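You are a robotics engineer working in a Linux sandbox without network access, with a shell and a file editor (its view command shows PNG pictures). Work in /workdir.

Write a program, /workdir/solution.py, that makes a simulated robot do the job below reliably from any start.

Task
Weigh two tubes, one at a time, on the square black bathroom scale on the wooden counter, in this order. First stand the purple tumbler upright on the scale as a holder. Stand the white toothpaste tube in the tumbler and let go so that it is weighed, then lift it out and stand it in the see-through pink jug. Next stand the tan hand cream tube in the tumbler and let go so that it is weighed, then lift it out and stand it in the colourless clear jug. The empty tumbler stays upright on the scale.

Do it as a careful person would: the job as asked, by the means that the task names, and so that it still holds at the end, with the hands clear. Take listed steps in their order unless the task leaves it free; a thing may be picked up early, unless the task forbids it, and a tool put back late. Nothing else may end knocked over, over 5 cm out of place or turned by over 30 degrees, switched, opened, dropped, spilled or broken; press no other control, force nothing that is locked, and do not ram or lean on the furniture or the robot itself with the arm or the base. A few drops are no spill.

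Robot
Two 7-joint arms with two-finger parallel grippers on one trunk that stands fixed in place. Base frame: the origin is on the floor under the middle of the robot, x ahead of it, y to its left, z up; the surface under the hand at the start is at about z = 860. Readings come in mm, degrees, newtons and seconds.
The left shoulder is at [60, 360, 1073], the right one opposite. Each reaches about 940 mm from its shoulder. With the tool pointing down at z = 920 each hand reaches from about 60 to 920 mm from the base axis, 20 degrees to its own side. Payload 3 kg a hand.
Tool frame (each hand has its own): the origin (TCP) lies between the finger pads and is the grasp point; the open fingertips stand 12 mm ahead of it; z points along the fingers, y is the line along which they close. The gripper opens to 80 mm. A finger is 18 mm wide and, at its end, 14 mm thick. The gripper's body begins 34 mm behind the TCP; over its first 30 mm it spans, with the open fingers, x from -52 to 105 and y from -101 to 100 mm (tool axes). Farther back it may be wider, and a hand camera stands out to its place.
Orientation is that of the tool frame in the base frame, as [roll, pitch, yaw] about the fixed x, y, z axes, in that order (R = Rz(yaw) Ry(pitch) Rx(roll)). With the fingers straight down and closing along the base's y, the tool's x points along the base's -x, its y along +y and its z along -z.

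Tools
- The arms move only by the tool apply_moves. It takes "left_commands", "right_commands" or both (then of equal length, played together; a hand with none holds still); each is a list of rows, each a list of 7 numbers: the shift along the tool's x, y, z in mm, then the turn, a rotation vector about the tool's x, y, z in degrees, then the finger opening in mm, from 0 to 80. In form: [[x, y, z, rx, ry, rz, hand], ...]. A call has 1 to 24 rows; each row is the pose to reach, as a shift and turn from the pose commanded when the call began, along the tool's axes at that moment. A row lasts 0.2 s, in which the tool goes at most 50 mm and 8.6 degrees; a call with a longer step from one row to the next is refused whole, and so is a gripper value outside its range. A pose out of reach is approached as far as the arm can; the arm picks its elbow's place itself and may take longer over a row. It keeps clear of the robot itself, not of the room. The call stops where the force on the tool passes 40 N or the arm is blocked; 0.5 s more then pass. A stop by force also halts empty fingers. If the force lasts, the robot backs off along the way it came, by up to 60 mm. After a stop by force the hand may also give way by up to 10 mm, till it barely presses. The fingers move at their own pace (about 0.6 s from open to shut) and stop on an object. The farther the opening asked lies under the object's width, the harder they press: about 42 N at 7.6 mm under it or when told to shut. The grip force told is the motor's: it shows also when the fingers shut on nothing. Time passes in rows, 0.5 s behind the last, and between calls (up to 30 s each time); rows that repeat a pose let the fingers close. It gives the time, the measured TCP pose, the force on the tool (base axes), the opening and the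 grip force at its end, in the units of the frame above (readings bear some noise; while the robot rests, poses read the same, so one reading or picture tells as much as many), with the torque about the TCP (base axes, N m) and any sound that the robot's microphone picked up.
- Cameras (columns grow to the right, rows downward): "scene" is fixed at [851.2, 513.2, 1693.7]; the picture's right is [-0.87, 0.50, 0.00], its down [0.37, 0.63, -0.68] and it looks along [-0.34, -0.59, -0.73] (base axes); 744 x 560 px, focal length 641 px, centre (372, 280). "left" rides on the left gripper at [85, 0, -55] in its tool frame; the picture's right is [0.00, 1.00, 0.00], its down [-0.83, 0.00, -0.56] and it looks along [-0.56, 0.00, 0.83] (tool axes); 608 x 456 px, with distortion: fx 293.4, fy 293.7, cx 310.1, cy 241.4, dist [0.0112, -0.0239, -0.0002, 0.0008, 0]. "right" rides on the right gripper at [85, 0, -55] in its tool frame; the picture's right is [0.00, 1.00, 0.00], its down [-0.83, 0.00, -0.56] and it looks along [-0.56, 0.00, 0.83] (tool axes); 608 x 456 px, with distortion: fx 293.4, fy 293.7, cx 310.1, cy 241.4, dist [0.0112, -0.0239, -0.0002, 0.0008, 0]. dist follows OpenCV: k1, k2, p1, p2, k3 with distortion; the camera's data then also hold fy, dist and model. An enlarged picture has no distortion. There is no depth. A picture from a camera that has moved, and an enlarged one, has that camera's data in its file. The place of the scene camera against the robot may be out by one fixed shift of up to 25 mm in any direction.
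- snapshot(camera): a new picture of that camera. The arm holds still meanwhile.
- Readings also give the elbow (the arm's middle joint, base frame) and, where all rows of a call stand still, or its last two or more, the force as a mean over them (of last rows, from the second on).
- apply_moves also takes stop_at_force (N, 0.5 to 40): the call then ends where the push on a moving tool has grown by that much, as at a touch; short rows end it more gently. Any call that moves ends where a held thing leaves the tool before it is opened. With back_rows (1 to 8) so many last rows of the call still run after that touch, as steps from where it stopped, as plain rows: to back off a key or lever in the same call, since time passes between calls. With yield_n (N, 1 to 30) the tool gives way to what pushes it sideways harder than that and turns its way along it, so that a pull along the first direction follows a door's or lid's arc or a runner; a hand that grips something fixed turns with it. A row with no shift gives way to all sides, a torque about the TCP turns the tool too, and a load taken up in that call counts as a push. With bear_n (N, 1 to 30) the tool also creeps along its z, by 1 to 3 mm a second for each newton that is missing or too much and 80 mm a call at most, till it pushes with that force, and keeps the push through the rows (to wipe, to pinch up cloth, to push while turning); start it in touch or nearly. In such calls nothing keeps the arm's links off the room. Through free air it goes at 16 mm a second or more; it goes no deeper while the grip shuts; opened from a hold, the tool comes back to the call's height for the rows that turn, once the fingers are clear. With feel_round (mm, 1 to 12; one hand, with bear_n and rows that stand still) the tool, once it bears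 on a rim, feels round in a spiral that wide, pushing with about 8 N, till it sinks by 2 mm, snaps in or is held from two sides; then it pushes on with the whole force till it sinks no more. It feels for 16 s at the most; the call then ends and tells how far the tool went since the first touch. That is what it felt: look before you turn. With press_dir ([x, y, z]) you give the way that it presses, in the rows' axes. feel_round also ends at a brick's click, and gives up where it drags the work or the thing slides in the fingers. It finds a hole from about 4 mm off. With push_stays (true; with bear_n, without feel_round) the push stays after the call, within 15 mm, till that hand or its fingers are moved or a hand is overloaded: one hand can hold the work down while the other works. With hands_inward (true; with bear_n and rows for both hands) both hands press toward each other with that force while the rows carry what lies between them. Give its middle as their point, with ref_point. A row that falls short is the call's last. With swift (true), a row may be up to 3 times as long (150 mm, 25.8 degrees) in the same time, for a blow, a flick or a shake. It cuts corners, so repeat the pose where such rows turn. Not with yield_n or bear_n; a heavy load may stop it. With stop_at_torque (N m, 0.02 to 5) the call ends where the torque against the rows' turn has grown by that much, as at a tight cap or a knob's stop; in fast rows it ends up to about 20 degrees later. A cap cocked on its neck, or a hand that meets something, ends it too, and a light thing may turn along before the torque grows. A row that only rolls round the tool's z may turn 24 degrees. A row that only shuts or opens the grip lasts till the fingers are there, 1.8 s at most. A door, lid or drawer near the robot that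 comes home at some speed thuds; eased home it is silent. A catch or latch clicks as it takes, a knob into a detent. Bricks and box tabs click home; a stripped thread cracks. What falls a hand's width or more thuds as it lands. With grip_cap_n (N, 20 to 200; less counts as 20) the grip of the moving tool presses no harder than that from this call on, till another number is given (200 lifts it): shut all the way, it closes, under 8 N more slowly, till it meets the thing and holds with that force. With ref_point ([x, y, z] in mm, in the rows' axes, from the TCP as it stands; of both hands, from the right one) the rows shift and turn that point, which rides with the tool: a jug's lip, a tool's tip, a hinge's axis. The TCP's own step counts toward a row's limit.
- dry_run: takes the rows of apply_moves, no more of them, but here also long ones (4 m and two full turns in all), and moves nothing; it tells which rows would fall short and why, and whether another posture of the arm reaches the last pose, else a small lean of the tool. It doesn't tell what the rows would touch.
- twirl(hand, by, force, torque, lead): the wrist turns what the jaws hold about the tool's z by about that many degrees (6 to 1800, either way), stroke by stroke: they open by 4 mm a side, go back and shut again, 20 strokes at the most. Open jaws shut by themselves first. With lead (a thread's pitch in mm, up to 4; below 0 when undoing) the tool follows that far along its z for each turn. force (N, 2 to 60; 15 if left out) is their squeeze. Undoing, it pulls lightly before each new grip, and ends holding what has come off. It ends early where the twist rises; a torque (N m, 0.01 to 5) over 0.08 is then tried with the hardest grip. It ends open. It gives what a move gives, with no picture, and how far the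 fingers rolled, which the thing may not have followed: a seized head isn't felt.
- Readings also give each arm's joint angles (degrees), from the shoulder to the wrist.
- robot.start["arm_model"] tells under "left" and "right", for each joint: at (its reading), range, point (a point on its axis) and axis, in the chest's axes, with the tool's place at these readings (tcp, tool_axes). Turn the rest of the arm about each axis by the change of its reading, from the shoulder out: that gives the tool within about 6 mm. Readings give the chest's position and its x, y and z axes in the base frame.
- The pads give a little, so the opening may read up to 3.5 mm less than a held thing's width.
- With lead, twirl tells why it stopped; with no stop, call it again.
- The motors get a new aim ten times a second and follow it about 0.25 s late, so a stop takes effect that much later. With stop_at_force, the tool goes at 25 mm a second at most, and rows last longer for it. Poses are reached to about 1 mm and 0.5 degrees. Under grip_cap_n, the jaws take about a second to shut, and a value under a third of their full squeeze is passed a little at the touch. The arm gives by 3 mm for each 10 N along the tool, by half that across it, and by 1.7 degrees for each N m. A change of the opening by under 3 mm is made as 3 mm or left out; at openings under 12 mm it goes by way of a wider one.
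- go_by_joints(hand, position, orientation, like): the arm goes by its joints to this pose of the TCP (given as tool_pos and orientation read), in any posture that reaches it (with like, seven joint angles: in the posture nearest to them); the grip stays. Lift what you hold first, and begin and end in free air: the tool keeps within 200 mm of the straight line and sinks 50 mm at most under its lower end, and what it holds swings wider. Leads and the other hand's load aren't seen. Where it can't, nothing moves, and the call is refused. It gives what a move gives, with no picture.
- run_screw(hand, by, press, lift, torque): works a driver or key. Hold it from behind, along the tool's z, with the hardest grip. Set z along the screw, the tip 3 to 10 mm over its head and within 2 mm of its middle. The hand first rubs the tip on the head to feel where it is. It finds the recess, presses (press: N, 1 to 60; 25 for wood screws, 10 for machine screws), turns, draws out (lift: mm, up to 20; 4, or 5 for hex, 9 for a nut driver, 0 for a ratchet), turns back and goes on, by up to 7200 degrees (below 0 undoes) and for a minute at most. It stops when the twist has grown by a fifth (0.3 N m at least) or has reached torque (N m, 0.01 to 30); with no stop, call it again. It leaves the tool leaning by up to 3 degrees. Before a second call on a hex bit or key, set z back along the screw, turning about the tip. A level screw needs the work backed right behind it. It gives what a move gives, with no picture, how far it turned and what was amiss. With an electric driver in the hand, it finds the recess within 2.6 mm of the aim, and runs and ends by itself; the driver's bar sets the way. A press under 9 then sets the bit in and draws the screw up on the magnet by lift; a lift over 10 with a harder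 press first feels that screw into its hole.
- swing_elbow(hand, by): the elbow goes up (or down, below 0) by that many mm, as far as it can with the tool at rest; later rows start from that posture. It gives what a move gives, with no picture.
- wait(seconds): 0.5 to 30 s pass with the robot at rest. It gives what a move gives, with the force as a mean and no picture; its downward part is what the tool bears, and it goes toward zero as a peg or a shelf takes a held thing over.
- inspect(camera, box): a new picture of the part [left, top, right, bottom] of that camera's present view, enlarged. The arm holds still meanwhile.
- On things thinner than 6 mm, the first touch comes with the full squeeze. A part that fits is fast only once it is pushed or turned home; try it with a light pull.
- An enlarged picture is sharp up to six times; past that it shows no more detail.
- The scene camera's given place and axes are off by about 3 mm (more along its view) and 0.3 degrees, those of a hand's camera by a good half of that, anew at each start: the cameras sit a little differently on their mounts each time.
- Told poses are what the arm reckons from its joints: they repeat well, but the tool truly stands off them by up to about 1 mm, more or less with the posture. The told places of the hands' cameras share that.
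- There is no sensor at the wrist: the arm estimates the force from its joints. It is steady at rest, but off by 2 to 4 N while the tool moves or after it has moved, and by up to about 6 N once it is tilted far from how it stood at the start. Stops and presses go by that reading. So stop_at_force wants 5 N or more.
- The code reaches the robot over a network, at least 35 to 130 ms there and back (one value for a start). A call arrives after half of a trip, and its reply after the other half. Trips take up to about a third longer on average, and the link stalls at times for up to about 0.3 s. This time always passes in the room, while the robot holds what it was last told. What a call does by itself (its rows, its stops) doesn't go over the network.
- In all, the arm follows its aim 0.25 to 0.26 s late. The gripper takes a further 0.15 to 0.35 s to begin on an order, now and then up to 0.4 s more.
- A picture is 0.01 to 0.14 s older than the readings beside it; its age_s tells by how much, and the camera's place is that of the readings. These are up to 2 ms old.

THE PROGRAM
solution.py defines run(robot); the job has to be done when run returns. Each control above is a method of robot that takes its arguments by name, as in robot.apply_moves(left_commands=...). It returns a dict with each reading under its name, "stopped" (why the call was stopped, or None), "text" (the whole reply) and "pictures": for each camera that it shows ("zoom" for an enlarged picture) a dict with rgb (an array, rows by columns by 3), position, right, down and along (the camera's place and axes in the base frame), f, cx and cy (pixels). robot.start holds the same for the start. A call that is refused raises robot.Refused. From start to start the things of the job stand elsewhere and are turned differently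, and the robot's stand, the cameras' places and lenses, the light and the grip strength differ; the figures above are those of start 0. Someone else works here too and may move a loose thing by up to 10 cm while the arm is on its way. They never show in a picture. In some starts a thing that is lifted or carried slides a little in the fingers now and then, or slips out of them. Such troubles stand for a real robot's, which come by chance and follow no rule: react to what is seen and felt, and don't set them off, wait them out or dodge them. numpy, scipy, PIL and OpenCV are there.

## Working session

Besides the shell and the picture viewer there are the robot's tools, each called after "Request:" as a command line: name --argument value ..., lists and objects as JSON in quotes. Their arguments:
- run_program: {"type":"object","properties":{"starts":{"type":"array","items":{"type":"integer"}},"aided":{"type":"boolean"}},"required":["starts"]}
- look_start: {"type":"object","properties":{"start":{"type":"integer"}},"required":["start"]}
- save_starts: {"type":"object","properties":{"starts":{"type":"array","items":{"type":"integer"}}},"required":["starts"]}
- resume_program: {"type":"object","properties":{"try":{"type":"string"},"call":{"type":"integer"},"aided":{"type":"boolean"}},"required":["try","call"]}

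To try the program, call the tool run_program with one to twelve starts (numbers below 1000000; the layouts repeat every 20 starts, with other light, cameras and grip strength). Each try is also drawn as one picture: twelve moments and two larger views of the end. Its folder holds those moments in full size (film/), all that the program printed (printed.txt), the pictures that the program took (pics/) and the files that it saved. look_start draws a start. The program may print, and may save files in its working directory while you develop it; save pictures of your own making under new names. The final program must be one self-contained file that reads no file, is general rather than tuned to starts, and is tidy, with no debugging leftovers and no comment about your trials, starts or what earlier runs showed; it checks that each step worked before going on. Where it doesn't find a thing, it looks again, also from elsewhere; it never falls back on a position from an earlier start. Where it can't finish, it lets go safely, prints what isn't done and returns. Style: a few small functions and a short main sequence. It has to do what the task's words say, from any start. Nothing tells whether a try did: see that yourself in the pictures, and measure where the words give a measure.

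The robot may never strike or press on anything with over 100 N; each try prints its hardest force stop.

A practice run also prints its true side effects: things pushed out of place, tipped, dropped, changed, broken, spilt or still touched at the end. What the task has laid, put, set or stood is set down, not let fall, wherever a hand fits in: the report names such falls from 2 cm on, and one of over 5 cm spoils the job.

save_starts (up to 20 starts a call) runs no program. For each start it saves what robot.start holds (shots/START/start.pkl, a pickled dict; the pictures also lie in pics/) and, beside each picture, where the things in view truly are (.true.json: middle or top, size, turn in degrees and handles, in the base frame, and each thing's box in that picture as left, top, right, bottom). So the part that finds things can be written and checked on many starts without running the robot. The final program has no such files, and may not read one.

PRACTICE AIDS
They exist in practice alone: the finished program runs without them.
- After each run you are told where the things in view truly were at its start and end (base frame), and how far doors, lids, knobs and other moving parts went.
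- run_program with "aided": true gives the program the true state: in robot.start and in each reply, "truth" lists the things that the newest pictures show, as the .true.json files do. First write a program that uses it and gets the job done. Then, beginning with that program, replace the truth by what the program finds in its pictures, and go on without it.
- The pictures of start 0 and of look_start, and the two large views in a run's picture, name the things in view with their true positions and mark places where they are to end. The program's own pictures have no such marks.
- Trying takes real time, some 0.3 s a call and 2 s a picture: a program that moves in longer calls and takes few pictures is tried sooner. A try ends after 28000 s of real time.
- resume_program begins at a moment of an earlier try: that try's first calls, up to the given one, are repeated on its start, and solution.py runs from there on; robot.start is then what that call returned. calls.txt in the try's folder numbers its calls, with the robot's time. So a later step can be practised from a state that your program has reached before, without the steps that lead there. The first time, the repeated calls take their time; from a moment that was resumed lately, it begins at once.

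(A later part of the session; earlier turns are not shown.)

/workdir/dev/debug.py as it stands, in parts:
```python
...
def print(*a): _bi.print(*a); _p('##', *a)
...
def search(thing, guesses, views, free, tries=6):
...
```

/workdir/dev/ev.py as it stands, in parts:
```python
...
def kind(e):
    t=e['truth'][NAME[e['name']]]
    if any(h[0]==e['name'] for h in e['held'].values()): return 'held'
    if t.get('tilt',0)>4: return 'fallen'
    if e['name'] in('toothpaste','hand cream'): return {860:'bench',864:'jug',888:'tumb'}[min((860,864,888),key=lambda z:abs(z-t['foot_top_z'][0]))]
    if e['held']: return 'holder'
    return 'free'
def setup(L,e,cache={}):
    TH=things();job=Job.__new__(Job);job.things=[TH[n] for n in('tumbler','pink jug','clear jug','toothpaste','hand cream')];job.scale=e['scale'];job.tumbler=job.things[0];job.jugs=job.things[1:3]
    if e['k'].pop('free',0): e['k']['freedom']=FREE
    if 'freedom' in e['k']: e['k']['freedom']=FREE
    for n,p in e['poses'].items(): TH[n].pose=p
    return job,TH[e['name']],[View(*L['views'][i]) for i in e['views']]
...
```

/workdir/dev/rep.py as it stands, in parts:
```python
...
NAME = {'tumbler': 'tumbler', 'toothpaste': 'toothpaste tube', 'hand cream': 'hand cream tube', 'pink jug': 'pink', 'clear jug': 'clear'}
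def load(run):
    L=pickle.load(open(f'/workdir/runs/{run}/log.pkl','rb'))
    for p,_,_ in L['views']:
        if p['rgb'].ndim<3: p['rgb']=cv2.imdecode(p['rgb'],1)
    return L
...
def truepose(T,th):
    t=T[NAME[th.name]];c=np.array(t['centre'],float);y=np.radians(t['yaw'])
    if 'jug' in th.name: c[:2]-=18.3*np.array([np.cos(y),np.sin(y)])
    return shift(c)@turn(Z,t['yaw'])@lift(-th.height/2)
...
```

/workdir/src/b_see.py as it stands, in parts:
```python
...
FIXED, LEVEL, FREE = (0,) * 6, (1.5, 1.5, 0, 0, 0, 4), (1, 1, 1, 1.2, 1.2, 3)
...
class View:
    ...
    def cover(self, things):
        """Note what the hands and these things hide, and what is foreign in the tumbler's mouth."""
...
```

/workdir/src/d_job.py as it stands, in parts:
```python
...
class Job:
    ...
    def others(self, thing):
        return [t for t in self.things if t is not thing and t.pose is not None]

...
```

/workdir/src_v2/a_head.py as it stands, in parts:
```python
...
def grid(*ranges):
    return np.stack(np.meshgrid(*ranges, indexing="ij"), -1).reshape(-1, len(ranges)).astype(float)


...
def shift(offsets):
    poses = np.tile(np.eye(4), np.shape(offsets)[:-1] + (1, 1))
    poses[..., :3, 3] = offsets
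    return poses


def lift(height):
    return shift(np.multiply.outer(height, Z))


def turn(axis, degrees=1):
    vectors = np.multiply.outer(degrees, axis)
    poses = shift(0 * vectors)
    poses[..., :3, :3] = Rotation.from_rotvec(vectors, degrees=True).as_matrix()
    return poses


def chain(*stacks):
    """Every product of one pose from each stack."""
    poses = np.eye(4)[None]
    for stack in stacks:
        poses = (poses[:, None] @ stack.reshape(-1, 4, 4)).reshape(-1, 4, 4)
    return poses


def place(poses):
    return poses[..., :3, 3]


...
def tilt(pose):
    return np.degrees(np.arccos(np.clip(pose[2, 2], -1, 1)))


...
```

```bash
cd /workdir; cat src/d_job.py; cat dev/debug.py dev/drops.py dev/ed.py dev/rep.py build.sh
```

```text
# ---------------------------------------------------------------- the job

LIKELY = 0.18
SCALE, BENCH, ASIDE = "scale", "upright on the counter", "flat on the counter"


def opening_for(thing, grip):
    """How far to open the fingers round a thing: only a little for the faces of a tube's flat end."""
    return 36 if thing.cap and abs(grip[1, 1]) > 0.7 else 80


class Job:
    """What is known of the things on the counter, and the steps that move them."""

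    def __init__(self, robot, tumbler, jugs, tubes):
        self.tumbler, self.jugs, self.things, self.scale = tumbler, jugs, [tumbler, *jugs, *tubes], None
        self.arms, self.refused, self.setbacks = [Arm(robot, "left"), Arm(robot, "right")], robot.Refused, 0

    def others(self, thing):
        return [t for t in self.things if t is not thing and t.pose is not None]

    def ground(self, points):
        """The height of the counter or the scale under these points."""
        local = carry(inv(self.scale), points)
        return COUNTER + SCALE_HEIGHT * (abs(local[..., :2]).max(-1) < SCALE_HALF_SIDE + 5)

    def spots(self, holder):
        """Where a thing's foot may be set down in or on the holder."""
        if holder is SCALE:
            way = (self.arms[0].shoulder - place(self.scale)) * (1, 1, 0)
            return place(self.scale)[None] + unit(way) * np.clip(norm(way) - 790, 0, 118)
        if holder in (BENCH, ASIDE):
            return place(self.scale) + grid(range(-70, 60, 40), range(220, 600, 40), [-SCALE_HEIGHT])
        return place(holder.pose)[None] + Z * VESSEL_FLOOR

    def stands(self, thing, holder):
        off = place(thing.pose) - self.spots(holder)[0]
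        width, lean = (30, 10) if holder is SCALE else (holder.radius - 10, 45)
        return norm(off[:2]) < width and abs(off[2]) < 18 and tilt(thing.pose) < lean

    def ready(self, holder):
        return holder is not self.tumbler or self.stands(holder, SCALE)

    def guesses(self, thing):
        """Families of poses in which the thing may rest, each with its freedom."""
        spots = grid(range(400, 900, 9), range(-560, 480, 9), [0])
        spots[:, 2] = self.ground(spots)
        for other in self.others(thing) if thing.cap else ():
            spots = spots[norm((spots - other.middle())[:, :2], axis=1) > other.radius + 8]
        spins = turn(Z, range(0, 180, 30) if thing.cap else 0)
        jugs = np.array([jug.pose for jug in self.jugs if thing.cap and jug.pose is not None])
        floors = chain(jugs, shift(grid(range(-27, 28, 9), range(-27, 28, 9), [VESSEL_FLOOR])))
        yield chain(np.concatenate([shift(spots), floors]), spins), LEVEL
        if thing.cap and self.tumbler.pose is not None:
            yield chain(self.tumbler.pose, lift(VESSEL_FLOOR), turn(Z, range(0, 180, 5))), FIXED
        if len(jugs):
            slants = [shift([-lean * 0.7, 0, 5 + lean * 0.25]) @ turn(Y, lean) for lean in range(7, 45, 7)]
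            yield chain(jugs, turn(Z, range(0, 360, 15)), np.array(slants), spins), FREE
        if thing not in self.jugs:
            yield chain(shift(spots), turn(Z, range(0, 360, 15)), thing.lying()), FREE

    def find(self, thing, views):
        """Search the whole counter for the thing; tell the quality of the best match."""
        for view in views:
            view.cover(self.others(thing))
        best = 0
        for guesses, freedom in self.guesses(thing):
            pose, quality = search(thing, guesses, views, freedom)
            if quality > max(best, LIKELY):
                thing.pose, best = pose, quality
            if best > thing.sure:
                break
        return best

    def in_tumbler(self, thing, pose):
        if not thing.cap or self.tumbler.pose is None:
            return False
        local = place(inv(self.tumbler.pose) @ pose)
        return norm(local[:2]) < 35 and local[2] < 50

    def survey(self, needed):
        """Find the scale and the things, from further lookouts while any is in doubt; tell which are beyond doubt."""
        views, found = [], dict.fromkeys(sorted(self.things, key=lambda t: bool(t.cap) and t not in needed), 0)
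        for arm in self.arms:
            arm.park()
            arm.jaws(80)
        for lookout in LOOKOUTS:
            for arm in self.arms:
                for post in (lookout, PARKED):
                    arm.go_to(post)
                    views.append(arm.look(arm.parts()))
            if self.scale is None:
                self.scale = find_scale(views)
            if self.scale is not None:
                found = {t: best if best > t.sure else self.find(t, views) for t, best in found.items()}
            if all(best > thing.sure for thing, best in found.items()):
                break
        for jug in filter(found.get, self.jugs):
            for view in views:
                view.cover(self.others(None))
            jug.find_handle(views)
        unseen = [SCALE] if self.scale is None else [t.name for t in found if t in needed and not found[t]]
        if unseen:
            raise Setback("I cannot see the " + " or the ".join(unseen))
        return [thing for thing in found if found[thing] > thing.sure]

    def track(self, thing, views, span=24, freedom=LEVEL):
        """Find the thing again near where it was; tell whether it was found."""
        if self.in_tumbler(thing, thing.pose):
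            before = self.tumbler.pose
            if not self.track(self.tumbler, views):
                return False
            if apart(before, self.tumbler.pose)[0] > 8:
                thing.pose = shift(place(self.tumbler.pose - before)) @ thing.pose
            span, freedom = 0, FIXED
        for view in views:
            view.cover(self.others(thing))
        steps = range(-span, span + 1, 6)
        spins = turn(Z, range(-90, 90, 30) if span and thing.cap and tilt(thing.pose) < 30 else 0)
        guesses = chain(shift(grid(steps, steps, [0])), about(place(thing.pose), spins), thing.pose)
        pose, quality = search(thing, guesses, views, freedom, tries=3)
        if quality > LIKELY:
            thing.pose = pose
        return quality > LIKELY

    def look(self, target):
        """A view of this point from each hand."""
        hands = [part for arm in self.arms for part in arm.parts()]
        return [arm.look(hands, target) for arm in self.arms]

    def cost(self, arm, tools, opening, obstacles):
        """How awkward these tool poses are to come down to; infinite where they cannot be had."""
        boxes = np.vstack([hand_boxes(opening), [[(0, 0, 0), (9, opening / 2, 12)]]])
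        cost = arm.strain(tools) + arm.strain(lift(130) @ tools)
        points = carry(tools, corners(boxes[2:-1]).reshape(-1, 3))
        # Tall appliances stand behind the free part of the counter, and low ones at its left end.
        ahead, left, _ = (points - place(self.scale)).T
        clutter = np.maximum(300 * (ahead > SCALE_HALF_SIDE + 50), 50 * (left > 680)).T
        cost[(points[..., 2] < self.ground(points) + 4 + clutter).any(1)] = np.inf
        for other in obstacles:
            viable = np.isfinite(cost)
            room = np.min([clearance(lift(up) @ tools[viable], boxes, other.points()) for up in (0, 30, 60)], 0)
            cost[viable] += np.where(room > 0, np.maximum(30 - room, 0) ** 2 / 20, np.inf)
        return cost

    def top_grasps(self, thing, depths, spins):
        """Tool poses that grip a standing thing by its top, the grips they give, and what each costs."""
        grips = chain(lift(thing.height - np.array(depths)), turn(Z, spins), turn(Y, 180 - np.arange(-24, 33, 8)))
        return thing.pose @ grips, grips, 15 * (1 - grips[:, 2, 2] ** 2)

    def side_grasps(self, thing):
        """The same for a fallen thing, which the fingers square and centre as they shut."""
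        share, skew, lean, side, off = grid([0.14, 0.27, 0.4, 0.55, 0.7] + [0.85] * (not thing.cap), range(-30, 31, 15),
                                            range(-44, 45, 11), [0, 180], [-14, 0, 14] if thing.cap else [0]).T
        middles = place(thing.pose @ lift(share * thing.height))
        heading = np.degrees(np.arctan2(thing.pose[1, 2], thing.pose[0, 2]))
        square = shift(middles) @ turn(Z, heading) @ turn(Y, 180 + lean) @ turn(Z, side)
        tools = about(middles, turn(Z, skew)) @ square @ shift(np.outer(off, Y))
        tips = carry(tools, corners(hand_boxes(80)[:2]).reshape(-1, 3))
        up = np.maximum(self.ground(tips) + 2 - tips[..., 2], 2).max(1)
        width, depth = thing.size(share * thing.height)
        shallow = (tips[..., 2].min(1) + up - middles[:, 2]) / depth
        spare = np.minimum(share, 1 - share) * thing.height - width * np.tan(np.radians(abs(skew)))
        extra = abs(skew) + abs(off) + 40 * abs(share - 0.4) + 60 * shallow.clip(0)
        extra[(shallow > 0.6) | (spare < 10)] = np.inf
        return lift(up) @ tools, inv(thing.pose) @ lift(up) @ square, extra

    def grasps(self, thing, holder):
        """The sets of grasps that suit the thing and the holder."""
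        if thing.fallen():
            tools, grips, extra = self.side_grasps(thing)
            upright = np.where(grips[:, 2, 2] < -0.25, 15 * grips[:, 2, 2], np.inf)
            yield tools, grips, extra + (30 * abs(grips[:, 2, 2]) if holder is ASIDE else upright)
        elif thing.cap:
            yield self.top_grasps(thing, [np.clip(thing.height - 119, 6, 14)], [0, 180])
            if holder is BENCH:
                tools, grips, extra = self.top_grasps(thing, [-3, 6, 14], [90, 270])
                yield tools, grips, extra + 30
        else:
            yield self.top_grasps(thing, [11], range(0, 360, 15))

    def rests(self, thing, holder):
        """Poses in which to set the thing down at the holder, and how awkward each makes the next grip."""
        spots, others = self.spots(holder), self.others(thing)
        if holder is ASIDE:
            rest = shift(-np.append(thing.middle()[:2], thing.points()[:, 2].min())) @ thing.pose
        else:
            rest = turn(Z, np.degrees(np.arctan2(thing.pose[1, 0], thing.pose[0, 0])))
        poses = chain(shift(spots), turn(Z, range(0, 360, 10 if len(spots) == 1 else 30)), rest)
        distance, angle = apart(poses, thing.pose)
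        costs = distance / 50 + angle / 15
        if holder is self.tumbler:
            costs += 60 * (poses[:, :3, 1] @ unit(spots[0] - self.arms[0].shoulder)) ** 2
        if holder in (BENCH, ASIDE):
            room = clearance(poses, [thing.box], np.vstack([other.points() for other in others]))
            free = (room > 15) & (self.ground(carry(poses, thing.hull)).max(1) == COUNTER)
            poses, costs = poses[free], (costs + np.maximum(110 - room, 0) ** 2 / 100)[free]
        if holder is ASIDE:
            _, grips, extra = next(self.grasps(thing, BENCH))
            costs += 20 * poses[:, 0, 2] + np.min([self.cost(arm, poses @ grip, 80, others).clip(0, 150)
                                                   for arm in self.arms for grip in grips[extra.argsort()[:4]]], 0)
        return poses, costs

    def placings(self, arm, thing, grip, holder, rests):
        """Costs and tool poses that set the thing, held in this grip, down at the holder: the best first."""
        tools, obstacles = rests[0] @ grip, [other for other in self.others(thing) if other is not holder]
        costs = rests[1] + self.cost(arm, tools, opening_for(thing, grip), obstacles)
        return [(costs[i], tools[i]) for i in costs.argsort() if np.isfinite(costs[i])]

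    def plan(self, thing, holder):
        """The arm, its pose on the thing and its grip by which to take the thing to the holder, or None."""
        options, rests = [], self.rests(thing, holder)
        for tools, grips, extra in self.grasps(thing, holder):
            opening = opening_for(thing, grips[0])
            extra[clearance(tools, hand_boxes(opening), thing.points()) < 0] = np.inf
            extra += RANDOM.uniform(0, 8 * self.setbacks, len(extra))
            for arm in self.arms:
                costs = self.cost(arm, tools, opening, self.others(thing)) + extra
                options += [(costs[i] + cost, arm, tools[i], grips[i], goal)
                            for i in costs.argsort()[:40] if np.isfinite(costs[i])
                            for cost, goal in self.placings(arm, thing, grips[i], holder, rests)[:3]]
        for _, arm, tool, grip, goal in sorted(options, key=lambda option: option[0])[:40]:
            self.arms[arm is self.arms[0]].park()
            if arm.reaches(lift(100) @ tool, tool, lift(100) @ goal, goal):
                return arm, inv(thing.pose) @ tool, grip
        return None

    def room(self, arm, way):
        """For each pose of a way, how far the hand and its load stay from other things and the ground."""
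        points = np.vstack([other.points() for other in self.others(arm.held)])
        room = clearance(way, hand_boxes(arm.gap), points)
        if not arm.held:
            return room
        loads = way @ inv(arm.grip)
        hull = carry(loads, arm.held.hull)
        return np.min([room, clearance(loads, [arm.held.box], points), (hull[..., 2] - self.ground(hull)).min(1)], 0)

    def travel(self, arm, goal):
        """Go up, over and down to the goal; a load goes round other things and no higher than it must."""
        if norm((goal - arm.pose)[:2, 3]) < 20 and apart(arm.pose, goal)[1] < 10:
            return arm.move(goal, step=15)
        way = np.array([arm.pose, *arm.path([goal], 20 if arm.held else 35, 5.5)])
        if arm.held:
            bow = np.outer(np.sin(np.linspace(0, np.pi, len(way))), unit(np.cross(place(goal - arm.pose), Z)))
            way = min((shift(bow * size) @ way for size in range(-100, 101, 20)), key=lambda w: self.risk(arm, w))
            way[1:-1, 2, 3] = way[:, 2, 3].min()
        rise = np.max([(self.room(arm, lift(up) @ way) < 15) * (up + 10) for up in range(0, 220, 10)], 0)
        levels = maximum_filter1d(way[:, 2, 3] + rise, 3)
        way[:, 2, 3] = np.minimum(np.maximum.accumulate(levels), np.maximum.accumulate(levels[::-1])[::-1])
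        return arm.move(*way, goal, step=25 if arm.held else 40)

    def risk(self, arm, way):
        """A cost for the length of a way and for carrying a load near other things or the counter's edge."""
        track = place(way)[:, :2]
        cost = norm(np.diff(track, axis=0), axis=1).sum()
        cost += np.maximum(self.scale[0, 3] - 70 - track[:, 0], 0).sum()
        for other in self.others(arm.held):
            room = norm(track - other.pose[:2, 3], axis=1) - other.radius
            cost += np.maximum(70 - room, 0).sum() * (room[[0, -1]].min() > 0)
        return cost

    def pick(self, thing, arm, approach, grip):
        """Come down on the thing, looking at it on the way, and grip it."""
        arm.jaws(opening_for(thing, grip))
        for height in (60, 26, 26, 26):
            tool, up = thing.pose @ approach, Z if thing.fallen() else thing.pose[:3, 2]
            self.travel(arm, shift(up * (((thing.points() - place(tool)) @ up).max() + height)) @ tool)
            seen = self.track(thing, self.look(thing.middle()))
            distance, angle = apart(tool, thing.pose @ approach)
            if not seen or distance > 20 or angle > 25:
                raise Setback(f"the {thing.name} is not where it was")
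            if height < 60 and distance < 4:
                break
        arm.move(thing.pose @ approach, step=6, stop_at_force=8)
        arm.jaws(0)
        width = 2 * thing.size(grip[2, 3])[int(abs(grip[1, 1]) > 0.7)]
        if not max(0.5 * width, 1.5) < arm.gap < width + 14:
            arm.jaws(opening_for(thing, grip))
            raise Setback(f"the fingers missed the {thing.name}")
        arm.held, arm.grip = thing, grip

    def aim(self, arm, holder):
        """The tool pose that stands the held thing at the holder."""
        arm.held.pose = arm.pose @ inv(arm.grip)
        for _, goal in self.placings(arm, arm.held, arm.grip, holder, self.rests(arm.held, holder))[:40]:
            if arm.reaches(lift(100) @ goal, goal):
                return goal
        raise Setback(f"there is no room to set the {arm.held.name} down")

    def put(self, arm, holder):
        """Carry the held thing over the holder, aim by sight, lower it until it bears and let go."""
        thing, vessel = arm.held, isinstance(holder, Thing)
        rise = lift(holder.height + 20 if vessel else 25)
        goal = self.aim(arm, holder)
        for _ in range(6):
            self.travel(arm, rise @ goal)
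            thing.pose = arm.pose @ inv(arm.grip)
            views = self.look(place(thing.pose))
            self.track(thing, views, span=0, freedom=FREE)
            arm.grip = inv(thing.pose) @ arm.pose
            if vessel and not (self.track(holder, views, span=108) and self.ready(holder)):
                raise Setback(f"the {holder.name} is not where it was")
            goal = self.aim(arm, holder)
            if norm((goal @ inv(arm.grip) - thing.pose)[:2, 3]) < 6:
                arm.move(rise @ goal)
                if arm.lower(goal):
                    thing.pose = goal @ inv(arm.grip)
                    return arm.let_go()
        raise Setback(f"the {thing.name} would not go down")

    def transfer(self, thing, holder):
        """Take the thing to the holder and see that it stays there; tell whether there was a way to."""
        plan = self.plan(thing, holder)
        if plan:
            self.pick(thing, *plan)
            self.put(plan[0], holder)
            seen = self.track(thing, self.look(thing.middle()))
            if not seen or holder not in (BENCH, ASIDE) and not self.stands(thing, holder):
                raise Setback(f"the {thing.name} did not stay where it was put")
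        return bool(plan)

    def advance(self, thing, holder):
        """Take the thing to the holder, or else prepare a better grip; tell whether it is at the holder."""
        if not (thing.cap and thing.fallen()) and self.transfer(thing, holder):
            return True
        moves = [(thing, BENCH)]
        if thing.fallen():
            near = [t for t in self.others(thing) if t.cap and norm(t.middle() - thing.middle()) < 170]
            moves += [(thing, ASIDE)] + [(t, BENCH) for t in near if not any(self.stands(t, j) for j in self.jugs)]
        if not any(self.transfer(*move) for move in moves):
            raise Setback(f"there is no way to grip the {thing.name}")
        return False

    def withdraw(self):
        """Set down what is held, on a free part of the counter if that can be done, and park both hands."""
        for arm in sorted(self.arms, key=lambda arm: not arm.held):
            with suppress(Setback, self.refused):
                if arm.held:
                    self.put(arm, BENCH if arm.grip[2, 2] < -0.2 else ASIDE)
            with suppress(Setback, self.refused):
                if arm.held:
                    arm.feel(lift(COUNTER - arm.pose[2, 3]) @ arm.pose, step=3, stop_at_force=5)
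                    arm.let_go()
            arm.jaws(max(arm.opening, 36))
            arm.park()

    def stand(self, thing, holder):
        """Stand the thing in or on the holder, looking round afresh after each setback."""
        self.setbacks, lost, sure = 0, False, []
        for _ in range(15):
            try:
                if lost:
                    self.withdraw()
                    sure, lost = self.survey({thing, holder, self.tumbler}), False
                if not self.ready(holder):
                    self.advance(self.tumbler, SCALE)
                elif self.setbacks > 3 and thing in sure and self.stands(thing, holder) or self.advance(thing, holder):
                    return
            except (Setback, self.refused) as setback:
                print(f"Looking again: {setback}.")
                self.setbacks, lost = self.setbacks + 1, True
        raise Setback(f"the {thing.name} does not stand in or on the {getattr(holder, 'name', holder)}")


def run(robot):
    tumbler = Thing("tumbler", [(0, 23, 23), (8, 26, 26), (104, 30, 30)], "purple")
    toothpaste = Thing("toothpaste", [(0, 17.5, 17.5), (18, 17.5, 17.5), (20, 18.5, 18.5), (150, 27, 0.7)],
                       "white", "teal")
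    cream = Thing("hand cream", [(0, 17, 17), (18, 17, 17), (20, 19, 19), (125, 27, 0.7)], "tan", "brown")
    pink = Jug("pink jug", [(0, 47, 47), (114, 63.5, 63.5)], "pink")
    clear = Jug("clear jug", [(0, 39, 39), (113, 53.5, 53.5)], "clear")
    job = Job(robot, tumbler, (pink, clear), (toothpaste, cream))
    try:
        job.survey(job.things)
        job.stand(tumbler, SCALE)
        for tube, jug in ((toothpaste, pink), (cream, clear)):
            job.stand(tube, tumbler)
            robot.wait(seconds=3)
            job.stand(tube, jug)
        job.survey({tumbler})
        for thing, holder in ((tumbler, SCALE), (toothpaste, pink), (cream, clear)):
            if not job.stands(thing, holder):
                job.stand(thing, holder)
        print("Done.")
    except (Setback, robot.Refused) as setback:
        print(f"Not done: {setback}.")
    with suppress(Setback, robot.Refused):
        job.withdraw()


# ======== development wrapper
import pickle as _pk, builtins as _bi, time as _time, traceback as _tb
_LOG = dict(views=[], events=[]); _T = {}; _S = dict(t=0); _COLLECT = False
_NAME = {'tumbler': 'tumbler', 'toothpaste': 'toothpaste tube', 'hand cream': 'hand cream tube', 'pink jug': 'pink', 'clear jug': 'clear'}
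_HT = {'tumbler': 104, 'toothpaste tube': 150, 'hand cream tube': 125, 'pink': 114, 'clear': 113}
def _p(*a): _bi.print(f"{_S['t']:6.1f}", *a, file=open('out.txt', 'a'))
def print(*a): _bi.print(*a); _p('##', *a)
class _Proxy:
    def __init__(s, r): s.r = r; s.start = r.start; s.Refused = r.Refused; s.up(r.start)
    def up(s, r):
        _S['t'] = r.get('time', _S['t'])
        for t in r.get('truth') or []:
            n = t['name']
            if n == 'water mug': n = 'pink' if t['size'][1] > 115 else 'clear'
            _T[n] = t
    def __getattr__(s, k):
        def f(**kw):
            if k == 'apply_moves' and _S.get('drop') and 'stop_at_force' not in kw:
                (key, rows), = [(a, b) for a, b in kw.items() if a.endswith('_commands')]
                if rows[0][6] == 0 and len(rows) > 3:
                    n = int(_S.pop('drop') * len(rows)); rows = [r[:6] + [0 if i < n else 80] for i, r in enumerate(rows)][:n + 4]
                    s.r.apply_moves(**{key: rows}); kw = {key: [[0] * 7] * 4}; _p('DROP', n, len(rows))
            r = getattr(s.r, k)(**kw); s.up(r)
            if r.get('stopped'): _p('   stop', r['stopped'][:70], r.get('left_tool_pos') if 'left_commands' in kw else r.get('right_tool_pos'))
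            if k == 'go_by_joints': _p('   by joints', kw['hand'], r.get(kw['hand'] + '_joint angles'))
            if k == 'dry_run' and 'short' in r['text']: _p('   dry', r['text'][:150])
            elif 'out of reach' in r['text']: _p('   reach', [l for l in r['text'].split('\n') if 'out of reach' in l][0][:150])
            return r
        return f
_vi = View.__init__
def _vinit(s, pic, hands=(), wood=None):
    _vi(s, pic, hands, wood); s.id = len(_LOG['views']); _LOG['views'].append((pic, hands, s.wood))
View.__init__ = _vinit
def _err(thing, pose):
    t = _T.get(_NAME[thing.name])
    if not t: return ''
    c = np.array(t['centre'], float); y = np.radians(t['yaw'])
    if 'jug' in thing.name: c[:2] -= 18.3 * np.array([np.cos(y), np.sin(y)])
    d = place(pose @ lift(thing.height / 2)) - c
    yaw = (np.degrees(np.arctan2(pose[1, 0], pose[0, 0])) - t['yaw'] + 90) % 180 - 90
    return f"err {d[0]:.1f} {d[1]:.1f} {d[2]:.1f}" + (f" yaw {yaw:.0f}" if thing.cap else '') + f" tilt {tilt(pose):.1f}/{t.get('tilt')} true {c.astype(int)}"
_search = search
def search(thing, guesses, views, free, tries=6):
    t0 = _time.time(); pose, q = _search(thing, guesses, views, free, tries)
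    _p(f"   see {thing.name} n{len(guesses)} v{views[0].id}+{len(views)} {'free' if free is FREE else 'fix' if free is FIXED else ''} q{q:.2f}", _err(thing, pose), f"{_time.time()-t0:.0f}s")
    t = _T.get(_NAME[thing.name])
    if _COLLECT and t and t.get('tilt', 0) < 4:
        c = np.array(t['centre'], float); y = np.radians(t['yaw'])
        if 'jug' in thing.name: c[:2] -= 18.3 * np.array([np.cos(y), np.sin(y)])
        ref = thing.pose if thing.pose is not None else pose
        y0 = np.degrees(np.arctan2(ref[1, 0], ref[0, 0]))
        return shift(c) @ turn(Z, y0 + ((t['yaw'] - y0 + 90) % 180 - 90) * bool(thing.cap)) @ lift(-thing.height / 2), 0.5
    return pose, q
def _wrap(cls, name, show):
    f = getattr(cls, name)
    def g(s, *a, **k):
        pre = show(s, *a, **k); r = f(s, *a, **k)
        if pre: pre(r)
        return r
    setattr(cls, name, g)
def _ev(kind):
    def show(s, thing, views, **k):
        _LOG['events'].append(dict(kind=kind, name=thing.name, poses={t.name: t.pose for t in s.things}, views=[v.id for v in views], k=k, truth=dict(_T), scale=s.scale,
                                   held={a.side: (a.held.name, a.pose, a.grip) for a in s.arms if a.held}))
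    return show
_wrap(Job, 'track', _ev('track')); _wrap(Job, 'find', _ev('find'))
_wrap(Job, 'plan', lambda s, t, h: lambda r: _p('plan', t.name, '->', getattr(h, 'name', h), r and (r[0].side, place(t.pose @ r[1]).round(), r[0].angles(t.pose @ r[1])[0].round())))
_wrap(Job, 'aim', lambda s, a, h: lambda r: _p('aim', a.held.name, '->', getattr(h, 'name', h), place(r).round(), a.angles(r)[0].round(), 'gap', a.gap))
_wrap(Arm, 'lower', lambda s, g: lambda r: _p('lower', r, f"{s.pose[2,3]-g[2,3]:.1f}", 'gap', s.gap, _T.get(_NAME[s.held.name], {}).get('foot_top_z')))
_wrap(Job, 'pick', lambda s, t, a, *r: lambda r: _p('picked', t.name, 'gap', a.gap, _err(t, a.pose @ inv(a.grip))))
_DROPS = {}
def _arm_drop(s, arm, holder):
    key = (arm.held.name, getattr(holder, 'name', holder))
    if key in _DROPS: _S['drop'] = _DROPS.pop(key)
_wrap(Job, 'put', _arm_drop)
_run = run
def run(robot):
    try: _run(_Proxy(robot))
    except Exception: _p(_tb.format_exc()); raise
    finally:
        _LOG['views'] = [({**p, 'rgb': cv2.imencode('.png', p['rgb'])[1]}, h, w) for p, h, w in _LOG['views']]
        _pk.dump(_LOG, open('log.pkl', 'wb'))
import random as _rd
_DROPS.update({k: _rd.uniform(0.35, 0.85) for k in [('tumbler', 'scale')] * (_rd.random() < 0.6) + _rd.sample([('toothpaste', 'tumbler'), ('toothpaste', 'pink jug'), ('hand cream', 'tumbler'), ('hand cream', 'clear jug')], 2)})
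A,B,C,D,G=['/workdir/'+p for p in('src/a_head.py','src/b_see.py','src/c_arm.py','src/d_job.py','dev/debug.py')]
def sub(p,a,b):
    s=open(p).read(); assert s.count(a)>=1,(p,a); open(p,'w').write(s.replace(a,b))
from data import *
import time
_src=''.join(open(f).read() for f in sorted(glob.glob('/workdir/src/[a-d]_*.py')))
exec(_src)
NAME = {'tumbler': 'tumbler', 'toothpaste': 'toothpaste tube', 'hand cream': 'hand cream tube', 'pink jug': 'pink', 'clear jug': 'clear'}
def load(run):
    L=pickle.load(open(f'/workdir/runs/{run}/log.pkl','rb'))
    for p,_,_ in L['views']:
        if p['rgb'].ndim<3: p['rgb']=cv2.imdecode(p['rgb'],1)
    return L
def things():
    import re,textwrap
    body=_src[_src.index('def run(robot):'):]
    body=body[body.index('\n')+1:body.index('    job = ')]
    d={};exec(textwrap.dedent(body),globals(),d)
    return {t.name:t for t in d.values() if isinstance(t,Thing)}
def truepose(T,th):
    t=T[NAME[th.name]];c=np.array(t['centre'],float);y=np.radians(t['yaw'])
    if 'jug' in th.name: c[:2]-=18.3*np.array([np.cos(y),np.sin(y)])
    return shift(c)@turn(Z,t['yaw'])@lift(-th.height/2)
def yawof(p): return np.degrees(np.arctan2(p[1,0],p[0,0]))
def overlay(pic,th,pose,col,im=None,S=1):
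    return draw(pic,[carry(pose,np.vstack([r,r[:1]])) for r in (th.ring(z)[0] for z in (0,th.sections[1,0],th.height))],col,S,im)
#!/bin/bash
cd /workdir; cat src/[a-d]_*.py "$@" > solution.py; python -c "import ast;ast.parse(open('solution.py').read())" && wc -l solution.py
```

```bash
cd /workdir/dev; cat ev.py see.py; ls ../runs | tail -30; timeout 560 python ev.py '017_*' 2>&1 | tail -40
```

```text
from rep import *
import collections, multiprocessing as mp
cv2.setNumThreads(1)
def kind(e):
    t=e['truth'][NAME[e['name']]]
    if any(h[0]==e['name'] for h in e['held'].values()): return 'held'
    if t.get('tilt',0)>4: return 'fallen'
    if e['name'] in('toothpaste','hand cream'): return {860:'bench',864:'jug',888:'tumb'}[min((860,864,888),key=lambda z:abs(z-t['foot_top_z'][0]))]
    if e['held']: return 'holder'
    return 'free'
def setup(L,e,cache={}):
    TH=things();job=Job.__new__(Job);job.things=[TH[n] for n in('tumbler','pink jug','clear jug','toothpaste','hand cream')];job.scale=e['scale'];job.tumbler=job.things[0];job.jugs=job.things[1:3]
    if e['k'].pop('free',0): e['k']['freedom']=FREE
    if 'freedom' in e['k']: e['k']['freedom']=FREE
    for n,p in e['poses'].items(): TH[n].pose=p
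    return job,TH[e['name']],[View(*L['views'][i]) for i in e['views']]
def one(run):
    import rep
    L=load(run);res=[];orig=rep.search;last={}
    def spy(*a,**k): r=orig(*a,**k);last['r']=r;return r
    rep.search=spy
    for i,e in enumerate(L['events']):
        if e['kind']!='track' or NAME[e['name']] not in e['truth']: continue
        k=kind(e)
        if k=='fallen': continue
        job,th,V=setup(L,e);tp=truepose(e['truth'],th)
        if norm(place(tp-th.pose))>25: continue
        job.track(th,V,**e['k']);p,q=last['r']
        foot=place(p-tp);top=place((p-tp)@lift(th.height))
        if k=='held': last['foot']=foot
        if k=='holder' and 'foot' in last: top=foot-last['foot']
        res.append((e['name'][:5]+' '+k,run[4:],i,q,norm(foot[:2]),norm(top[:2]),foot[2],abs((yawof(p)-yawof(tp)+90)%180-90) if th.cap else 0,tilt(p)))
    rep.search=orig
    return res
if __name__=='__main__':
    runs=[r.split('/')[-1] for pat in sys.argv[1:] for r in sorted(glob.glob('/workdir/runs/'+pat))]
    R=sum(mp.Pool(2).map(one,runs,1),[]);G=collections.defaultdict(list)
    for r in R: G[r[0]].append(r)
    for k in sorted(G):
        a=np.array([r[3:] for r in G[k]]);w=G[k][a[:,0].argmin()];w2=G[k][a[:,1].argmax()]
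        f=lambda c:f"{np.median(abs(a[:,c])):.1f}/{abs(a[:,c]).max():.1f}"
        print(f"{k:13s} n{len(a):3d} q min {a[:,0].min():.2f} med {np.median(a[:,0]):.2f} foot {f(1)} top {f(2)} z {f(3)} yaw {f(4)} tilt {f(5)} worst {w[1]}:{w[2]} {w2[1]}:{w2[2]}")
"""replay logged track/find events without truth: see.py cols run:event ..."""
from ev import *
import rep
def replay(L,i):
    e=L['events'][i];job,th,V=setup(L,e);last=[];orig=rep.search
    def spy(*a,**k): r=orig(*a,**k);last.append(r);return r
    rep.search=spy
    before=th.pose
    getattr(job,e['kind'])(th,V,**e['k']);rep.search=orig
    return e,job,th,V,before,last
if __name__=='__main__':
    ims=[];cache={}
    for a in sys.argv[2:]:
        run,i=a.split(':');L=cache.get(run) or cache.setdefault(run,load(run))
        e,job,th,V,before,last=replay(L,int(i));p=th.pose
        print(a,e['name'],[round(float(r[1]),2) for r in last],place(p).round(1),round(yawof(p)),'before',None if before is None else (place(before).round(1),round(yawof(before))),[np.round(match(th,np.array([p,p if before is None else before]),v,1.5),2).T.tolist() for v in V])
        for v,j in zip(V,e['views']):
            pic=L['views'][j][0];im=pic['rgb'].copy();im[(v.depth<1e4)&(np.indices(v.depth.shape).sum(0)%8==0)]=(255,255,0)
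            if before is not None: im=overlay(pic,th,before,(0,255,0),im)
            im=overlay(pic,th,p,(255,0,0),im)
            c=project(pic,carry(p,th.hull)).mean(0).astype(int).clip((200,200),np.maximum(np.array(im.shape[1::-1])-200,200))
            im=im[c[1]-200:c[1]+200,c[0]-200:c[0]+200];ims.append(cv2.resize(im,(400,400)))
    mont(ims,'../view/a.png',int(sys.argv[1]),1.0)
014_start41
014_start43
014_start44
014_start46
014_start55
014_start58
015_start62
015_start65
015_start68
015_start71
015_start76
015_start79
016_start100
016_start101
016_start102
016_start103
016_start104
016_start105
016_start106
016_start107
016_start108
016_start109
017_start210
017_start211
017_start212
017_start213
017_start214
017_start215
017_start216
017_start217
clear holder  n  4 q min 0.38 med 0.40 foot 2.5/4.5 top 2.3/3.3 z 0.5/0.5 yaw 0.0/0.0 tilt 0.0/0.0 worst start212:82 start215:67
hand  bench   n 23 q min 0.30 med 0.37 foot 2.0/3.8 top 2.0/3.8 z 0.5/0.5 yaw 2.1/33.2 tilt 0.0/0.0 worst start212:48 start217:68
hand  held    n 16 q min 0.28 med 0.46 foot 2.1/6.6 top 3.0/7.1 z 2.3/6.0 yaw 1.6/10.1 tilt 0.9/2.2 worst start215:40 start215:41
hand  jug     n  3 q min 0.36 med 0.43 foot 1.4/3.3 top 1.4/3.3 z 0.5/0.5 yaw 2.8/8.4 tilt 0.0/0.0 worst start212:85 start217:72
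hand  tumb    n 15 q min 0.25 med 0.85 foot 1.8/5.3 top 1.8/5.3 z 0.5/0.5 yaw 1.9/4.3 tilt 0.0/0.0 worst start215:49 start215:49
pink  holder  n  6 q min 0.36 med 0.37 foot 3.0/5.7 top 4.6/7.5 z 0.0/0.0 yaw 0.0/0.0 tilt 0.0/0.0 worst start217:37 start217:37
tooth bench   n 31 q min 0.30 med 0.45 foot 2.2/5.4 top 2.2/5.4 z 0.0/0.0 yaw 2.6/9.2 tilt 0.0/0.0 worst start214:48 start212:42
tooth held    n 21 q min 0.34 med 0.53 foot 3.0/7.8 top 4.0/19.4 z 1.9/15.1 yaw 3.5/40.8 tilt 1.3/7.6 worst start217:24 start214:44
tooth jug     n  5 q min 0.23 med 0.29 foot 3.7/12.8 top 3.7/12.8 z 0.0/0.0 yaw 3.4/11.4 tilt 0.0/0.0 worst start214:53 start213:46
tooth tumb    n 21 q min 0.19 med 0.70 foot 3.2/3.7 top 3.2/3.7 z 0.0/0.0 yaw 1.0/1.9 tilt 0.0/0.0 worst start210:22 start212:20
tumbl free    n 71 q min 0.34 med 0.51 foot 2.1/6.0 top 2.1/6.0 z 0.0/0.0 yaw 0.0/0.0 tilt 0.0/0.0 worst start216:13 start217:8
tumbl held    n 10 q min 0.47 med 0.58 foot 2.6/7.6 top 2.3/7.1 z 1.5/4.1 yaw 0.0/0.0 tilt 0.4/1.3 worst start213:25 start217:7
tumbl holder  n 15 q min 0.41 med 0.51 foot 2.0/4.1 top 4.3/6.8 z 0.0/0.0 yaw 0.0/0.0 tilt 0.0/0.0 worst start211:12 start217:29
```

```bash
cd /workdir/dev; grep -n "" ../runs/017_start211/out.txt | sed -n 1,45p | cut -c1-170; sed -n 95,125p ../runs/017_start214/out.txt | cut -c1-170; cat data.py
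```

```text
1:  23.5    see tumbler n6496 v2+4  q0.45 err -0.3 -0.5 0.0 tilt 0.0/0 true [501  64 912] 7s
2:  23.5    see pink jug n6496 v2+4  q0.40 err -0.4 -1.3 0.0 tilt 0.0/0 true [661  40 917] 6s
3:  23.5    see clear jug n6496 v2+4  q0.41 err 0.7 -1.5 -0.5 tilt 0.0/0 true [619 249 917] 7s
4:  23.5    see toothpaste n37164 v2+4  q0.56 err -0.3 -1.1 0.0 yaw -0 tilt 0.0/0 true [498 153 935] 16s
5:  23.5    see hand cream n36888 v2+4  q0.41 err 1.6 -2.3 0.5 yaw -1 tilt 0.0/0 true [488 298 922] 9s
6:  23.5 plan tumbler -> scale ('right', array([501.,  63., 953.]), array([ 45., -24.,   0.]))
7:  56.4    see tumbler n81 v6+2  q0.59 err -2.6 -2.1 0.0 tilt 0.0/0 true [501  64 912] 0s
8:  58.3    see tumbler n81 v8+2  q0.61 err -2.8 -2.7 0.0 tilt 0.0/0 true [501  64 912] 0s
9:  63.1 picked tumbler gap 61.2 err -2.7 -2.2 -0.6 tilt 0.2/0 true [501  64 912]
10:  63.1 aim tumbler -> scale [ 574. -240.  977.] [ 45. -24.   0.] gap 61.2
11:  67.7    see tumbler n1 v10+2 free q0.61 err -3.3 -3.8 -1.0 tilt 0.2/0 true [ 575 -238  962] 0s
12:  67.7 aim tumbler -> scale [ 575. -239.  977.] [ 45. -24.   0.] gap 61.2
13:  73.7    stop stopped in row 14 (right hand): the force on the tool changed by as mu [574.2, -238.3, 976.2]
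14:  73.7 lower True -1.0 gap 61.2 [884.0, 988.0]
15:  76.7    see tumbler n81 v12+2  q0.58 err -3.4 -2.9 0.0 tilt 0.0/0 true [ 577 -236  936] 0s
16:  76.7 plan toothpaste -> tumbler ('right', array([498., 152., 996.]), array([163.,   8.,   0.]))
17:  88.0    see toothpaste n486 v14+2  q0.34 err -1.1 -0.4 0.0 yaw -9 tilt 0.0/0 true [498 153 935] 2s
18:  90.1    see toothpaste n486 v16+2  q0.30 err 0.1 -3.2 0.0 yaw -13 tilt 0.0/0 true [498 153 935] 1s
19:  95.1 picked toothpaste gap 8.7 err 0.7 0.9 0.0 yaw 1 tilt 0.2/1 true [497 149 935]
20:  95.1 aim toothpaste -> tumbler [ 574. -239. 1024.] [130.   8.   0.] gap 8.7
21: 102.4    see toothpaste n1 v18+2 free q0.15 err 12.2 -17.9 16.6 yaw -3 tilt 10.6/17 true [ 560 -217 1070] 2s
22: 102.4    see tumbler n1369 v18+2  q0.41 err -0.7 -0.7 0.0 tilt 0.0/0 true [ 577 -236  936] 2s
23: 102.4 aim toothpaste -> tumbler [ 576. -237. 1024.] [129.   8.   0.] gap 2.9
24: 113.4 lower True -10.0 gap 2.1 [877.0, 1023.0]
25: 116.7    see tumbler n81 v20+2  q-0.26 err 263.4 -21.3 897.0 tilt 0.0/99 true [ 330 -213   39] 2s
26: 116.7 ## Looking again: the toothpaste did not stay where it was put.
27: 140.6    see tumbler n6496 v22+4  q-0.16 err 352.7 130.3 883.0 tilt 0.0/88 true [284 -97  29] 4s
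28: 140.6    see tumbler n155904 v22+4 free q-0.08 err 384.6 131.6 850.9 tilt 85.9/88 true [284 -97  29] 52s
29: 140.6    see pink jug n6496 v22+4  q0.41 err -0.6 -1.0 0.0 tilt 0.0/0 true [661  40 917] 5s
30: 140.6    see clear jug n6496 v22+4  q0.41 err 0.5 -1.2 -0.5 tilt 0.0/0 true [619 249 917] 6s
31: 140.6    see toothpaste n36888 v22+4  q0.07 err -44.3 40.9 62.0 yaw 31 tilt 0.0/96 true [ 548 -192  897] 20s
32: 140.6    see toothpaste n36 v22+4 fix q0.43 err 28.3 -44.7 66.0 yaw 27 tilt 0.0/96 true [ 548 -192  897] 0s
33: 140.6    see hand cream n37158 v22+4  q0.41 err 0.9 -2.6 0.5 yaw 2 tilt 0.0/0 true [488 298 922] 19s
34: 188.4    see tumbler n6496 v22+8  q-0.15 err 114.8 -458.1 883.0 tilt 0.0/88 true [284 -97  29] 4s
35: 188.4    see tumbler n155904 v22+8 free q-0.05 err 119.1 -475.5 866.4 tilt 85.0/88 true [284 -97  29] 141s
36: 231.1    see tumbler n6496 v22+12  q-0.16 err 115.2 -475.6 883.0 tilt 0.0/88 true [284 -97  29] 16s
37: 231.1    see tumbler n155904 v22+12 free q-0.04 err 119.2 -474.9 875.4 tilt 98.8/88 true [284 -97  29] 183s
38: 231.1 ## Looking again: I cannot see the tumbler.
39: 280.1    see tumbler n6496 v34+4  q-0.16 err 320.5 343.3 883.0 tilt 0.0/88 true [284 -97  29] 4s
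40: 280.1    see tumbler n155904 v34+4 free q-0.08 err 379.5 126.2 850.7 tilt 87.6/88 true [284 -97  29] 52s
41: 280.1    see pink jug n6496 v34+4  q0.41 err -0.1 -1.1 0.0 tilt 0.0/0 true [661  40 917] 4s
42: 280.1    see clear jug n6496 v34+4  q0.43 err 0.7 -1.4 -0.5 tilt 0.0/0 true [619 249 917] 5s
43: 280.1    see toothpaste n36882 v34+4  q0.09 err -44.8 41.9 62.0 yaw 50 tilt 0.0/96 true [ 548 -192  897] 26s
44: 280.1    see toothpaste n36 v34+4 fix q0.41 err 28.3 -44.7 66.0 yaw 22 tilt 0.0/96 true [ 548 -192  897] 0s
45: 280.1    see hand cream n37158 v34+4  q0.41 err 0.9 -2.4 0.5 yaw 2 tilt 0.0/0 true [488 298 922] 29s
 447.4 aim toothpaste -> pink jug [ 733.   75. 1000.] [-157.   24.    0.] gap 9.0
 451.7    see toothpaste n1 v66+2 free q0.42 err 4.4 -0.5 4.3 yaw -11 tilt 3.8/2 true [ 729   73 1073] 1s
 451.7    see pink jug n1369 v66+2  q0.37 err 1.4 -0.8 0.0 tilt 0.0/0 true [729  73 917] 1s
 451.7 aim toothpaste -> pink jug [728.  74. 996.] [-158.   27.   -2.] gap 9.0
 461.9    stop stopped in row 10 (left hand): the force on the tool changed by as muc [728.4, 73.6, 1001.2]
 461.9 lower True 5.5 gap 8.8 [863.0, 1017.0]
 465.1    see toothpaste n486 v68+2  q0.23 err 0.5 -0.9 0.0 yaw 3 tilt 0.0/1 true [731  76 939] 2s
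 471.9 plan hand cream -> tumbler ('right', array([561., 175., 979.]), array([ 54., -16.,  -0.]))
 479.8    see hand cream n486 v70+2  q0.36 err 2.0 0.4 0.5 yaw -2 tilt 0.0/0 true [559 173 922] 1s
 481.7    see hand cream n486 v72+2  q0.37 err 1.2 0.5 0.5 yaw -2 tilt 0.0/0 true [559 173 922] 1s
 486.7 picked hand cream gap 7.9 err 1.8 -0.2 -0.8 yaw -3 tilt 0.2/1 true [559 173 923]
 486.7 aim hand cream -> tumbler [ 610. -205. 1007.] [129. -16.   0.] gap 7.9
 493.7    see hand cream n1 v74+2 free q1.05 err 1.3 2.9 0.4 yaw -4 tilt 1.7/1 true [ 610 -207 1076] 0s
 493.7    see tumbler n1369 v74+2  q0.51 err 2.7 -1.5 0.0 tilt 0.0/0 true [ 607 -207  936] 0s
 493.7 aim hand cream -> tumbler [ 607. -211. 1006.] [130. -16.  -2.] gap 7.9
 503.6    stop stopped in row 13 (right hand): the force on the tool changed by as mu [607.3, -211.0, 1006.6]
 503.6 lower True 0.5 gap 7.9 [888.0, 1013.0]
 506.6    see tumbler n81 v76+2  q0.48 err 2.5 -1.5 0.0 tilt 0.0/0 true [ 608 -208  936] 0s
 506.6    see hand cream n1 v76+2 fix q0.37 err 0.7 2.5 -0.5 yaw -4 tilt 0.0/0 true [ 609 -211  951] 0s
 516.2    by joints right [15.8, -36.4, -33.5, 125.3, -1.1, 83.7, -82.6]
 516.2 plan hand cream -> clear jug ('left', array([ 610., -208., 1007.]), array([-52., -32.,   0.]))
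 522.7    see tumbler n81 v78+2  q0.51 err 2.1 1.3 0.0 tilt 0.0/0 true [ 608 -208  936] 1s
 522.7    see hand cream n1 v78+2 fix q0.82 err 0.7 2.5 -0.5 yaw -4 tilt 0.0/0 true [ 609 -211  951] 0s
 524.6    see tumbler n81 v80+2  q0.54 err 1.5 2.1 0.0 tilt 0.0/0 true [ 608 -208  936] 1s
 524.6    see hand cream n1 v80+2 fix q1.20 err 0.7 2.5 -0.5 yaw -4 tilt 0.0/0 true [ 609 -211  951] 0s
 529.5 picked hand cream gap 8.1 err -0.4 1.4 -0.3 yaw -5 tilt 0.1/1 true [ 610 -210  951]
 529.5 aim hand cream -> clear jug [716. 229. 983.] [-53. -32.   0.] gap 8.1
 529.5 DROP 11 15
 532.8 ## Looking again: the hand cream slipped from the fingers.
 558.0    see tumbler n6496 v82+4  q-0.01 err 16.4 -26.8 24.0 tilt 0.0/88 true [ 617 -175  912] 4s
 558.0    see tumbler n155904 v82+4 free q0.44 err 2.9 -1.7 2.3 tilt 88.2/88 true [ 617 -175  912] 59s
import sys,glob,json,pickle,numpy as np
sys.path.insert(0,'/workdir/dev')
from geo import *
def named(things):
    T={}
    for t in things:
        n=t['name']
        if n=='water mug': n='pink' if t['size'][1]>115 else 'clear'
        T[n]=t
    return T
HT={'tumbler':104,'toothpaste tube':150,'hand cream tube':125,'pink':114,'clear':113,'bathroom scale':24}
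def true_pose(T,n):
    t=T[n];c=np.array(t['centre'],float);y=np.radians(t['yaw'])
    if n in('pink','clear'): c[:2]-=18.3*np.array([np.cos(y),np.sin(y)])
    c[2]=t['foot_top_z'][0]
    return c,t['yaw']
def starts(rng=range(20)):
    for s in rng:
        st=pickle.load(open(f'/workdir/shots/{s}/start.pkl','rb'))
        T={}
        for c in('scene','left','right'): T.update(named(json.load(open(f'/workdir/shots/{s}/pics/000_{c}.true.json'))['things']))
        yield s,st,T
def logs(pat='/workdir/runs/00[456]_start*/log.pkl'):
    for f in sorted(glob.glob(pat)):
        L=pickle.load(open(f,'rb'))
        if L: yield f.split('/')[-2],L
```

```bash
cd /workdir/dev; cat > held.py <<'EOF'
from ev import *
import rep
def variant(kind,job,th,V,pose,grip):
    for v in V: v.cover(job.others(th))
    if kind=='narrow': g=(pose@inv(grip))[None];tries=1
    else:
        slips=chain(shift(grid(range(-12,13,6),[0],range(-6,31,6))),turn(Y,range(-30,31,5)))
        g=pose@slips@inv(grip);tries=3
    return search(th,g,V,FREE,tries)
def one(run):
    L=load(run);res=[]
    for i,e in enumerate(L['events']):
        if e['kind']!='track' or NAME[e['name']] not in e['truth']: continue
        if kind(e)!='held': continue
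        (_,pose,grip),=e['held'].values()
        t=e['truth'][NAME[e['name']]]
        job,th,V=setup(L,e);out=[]
        for k in('narrow','wide'):
            p,q=variant(k,job,th,V,pose,grip)
            d=place(p@lift(th.height/2))-t['centre'];tp=truepose(e['truth'],th)
            out.append((q,norm(d[:2]),d[2],tilt(p)-t.get('tilt',0),norm(place(p-tp)[:2])))
        res.append((run,i,e['name'],t.get('tilt',0),np.array(out)))
    return res
if __name__=='__main__':
    runs=[r.split('/')[-1] for pat in sys.argv[1:] for r in sorted(glob.glob('/workdir/runs/'+pat))]
    R=sum(mp.Pool(2).map(one,runs,1),[])
    A=np.array([r[4] for r in R]);ok=np.array([r[3]<4 for r in R])
    print(len(R));print('med',np.median(abs(A[ok]),0).round(2));print('p95',np.percentile(abs(A[ok]),95,0).round(2));print('max',abs(A[ok]).max(0).round(2))
    for r in R:
        if r[3]>=4 or abs(r[4][:,1:4]).max()>6 or r[4][:,0].min()<0.3: print(r[:4],r[4].round(2).tolist())
EOF
timeout 570 python held.py '017_*' '015_*' '014_*' 2>&1 | tail -40
```

```text
multiprocessing.pool.RemoteTraceback: 
"""
Traceback (most recent call last):
  File "/workdir/dev/held.py", line 11, in one
    L=load(run);res=[]
  File "/workdir/dev/rep.py", line 7, in load
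    L=pickle.load(open(f'/workdir/runs/{run}/log.pkl','rb'))
                  ~~~~^^^^^^^^^^^^^^^^^^^^^^^^^^^^^^^^^^^^^
FileNotFoundError: [Errno 2] No such file or directory: '/workdir/runs/015_start62/log.pkl'
"""

The above exception was the direct cause of the following exception:

Traceback (most recent call last):
  File "/workdir/dev/held.py", line 26, in <module>
    R=sum(mp.Pool(2).map(one,runs,1),[])
          ~~~~~~~~~~~~~~^^^^^^^^^^^^
FileNotFoundError: [Errno 2] No such file or directory: '/workdir/runs/015_start62/log.pkl'
```

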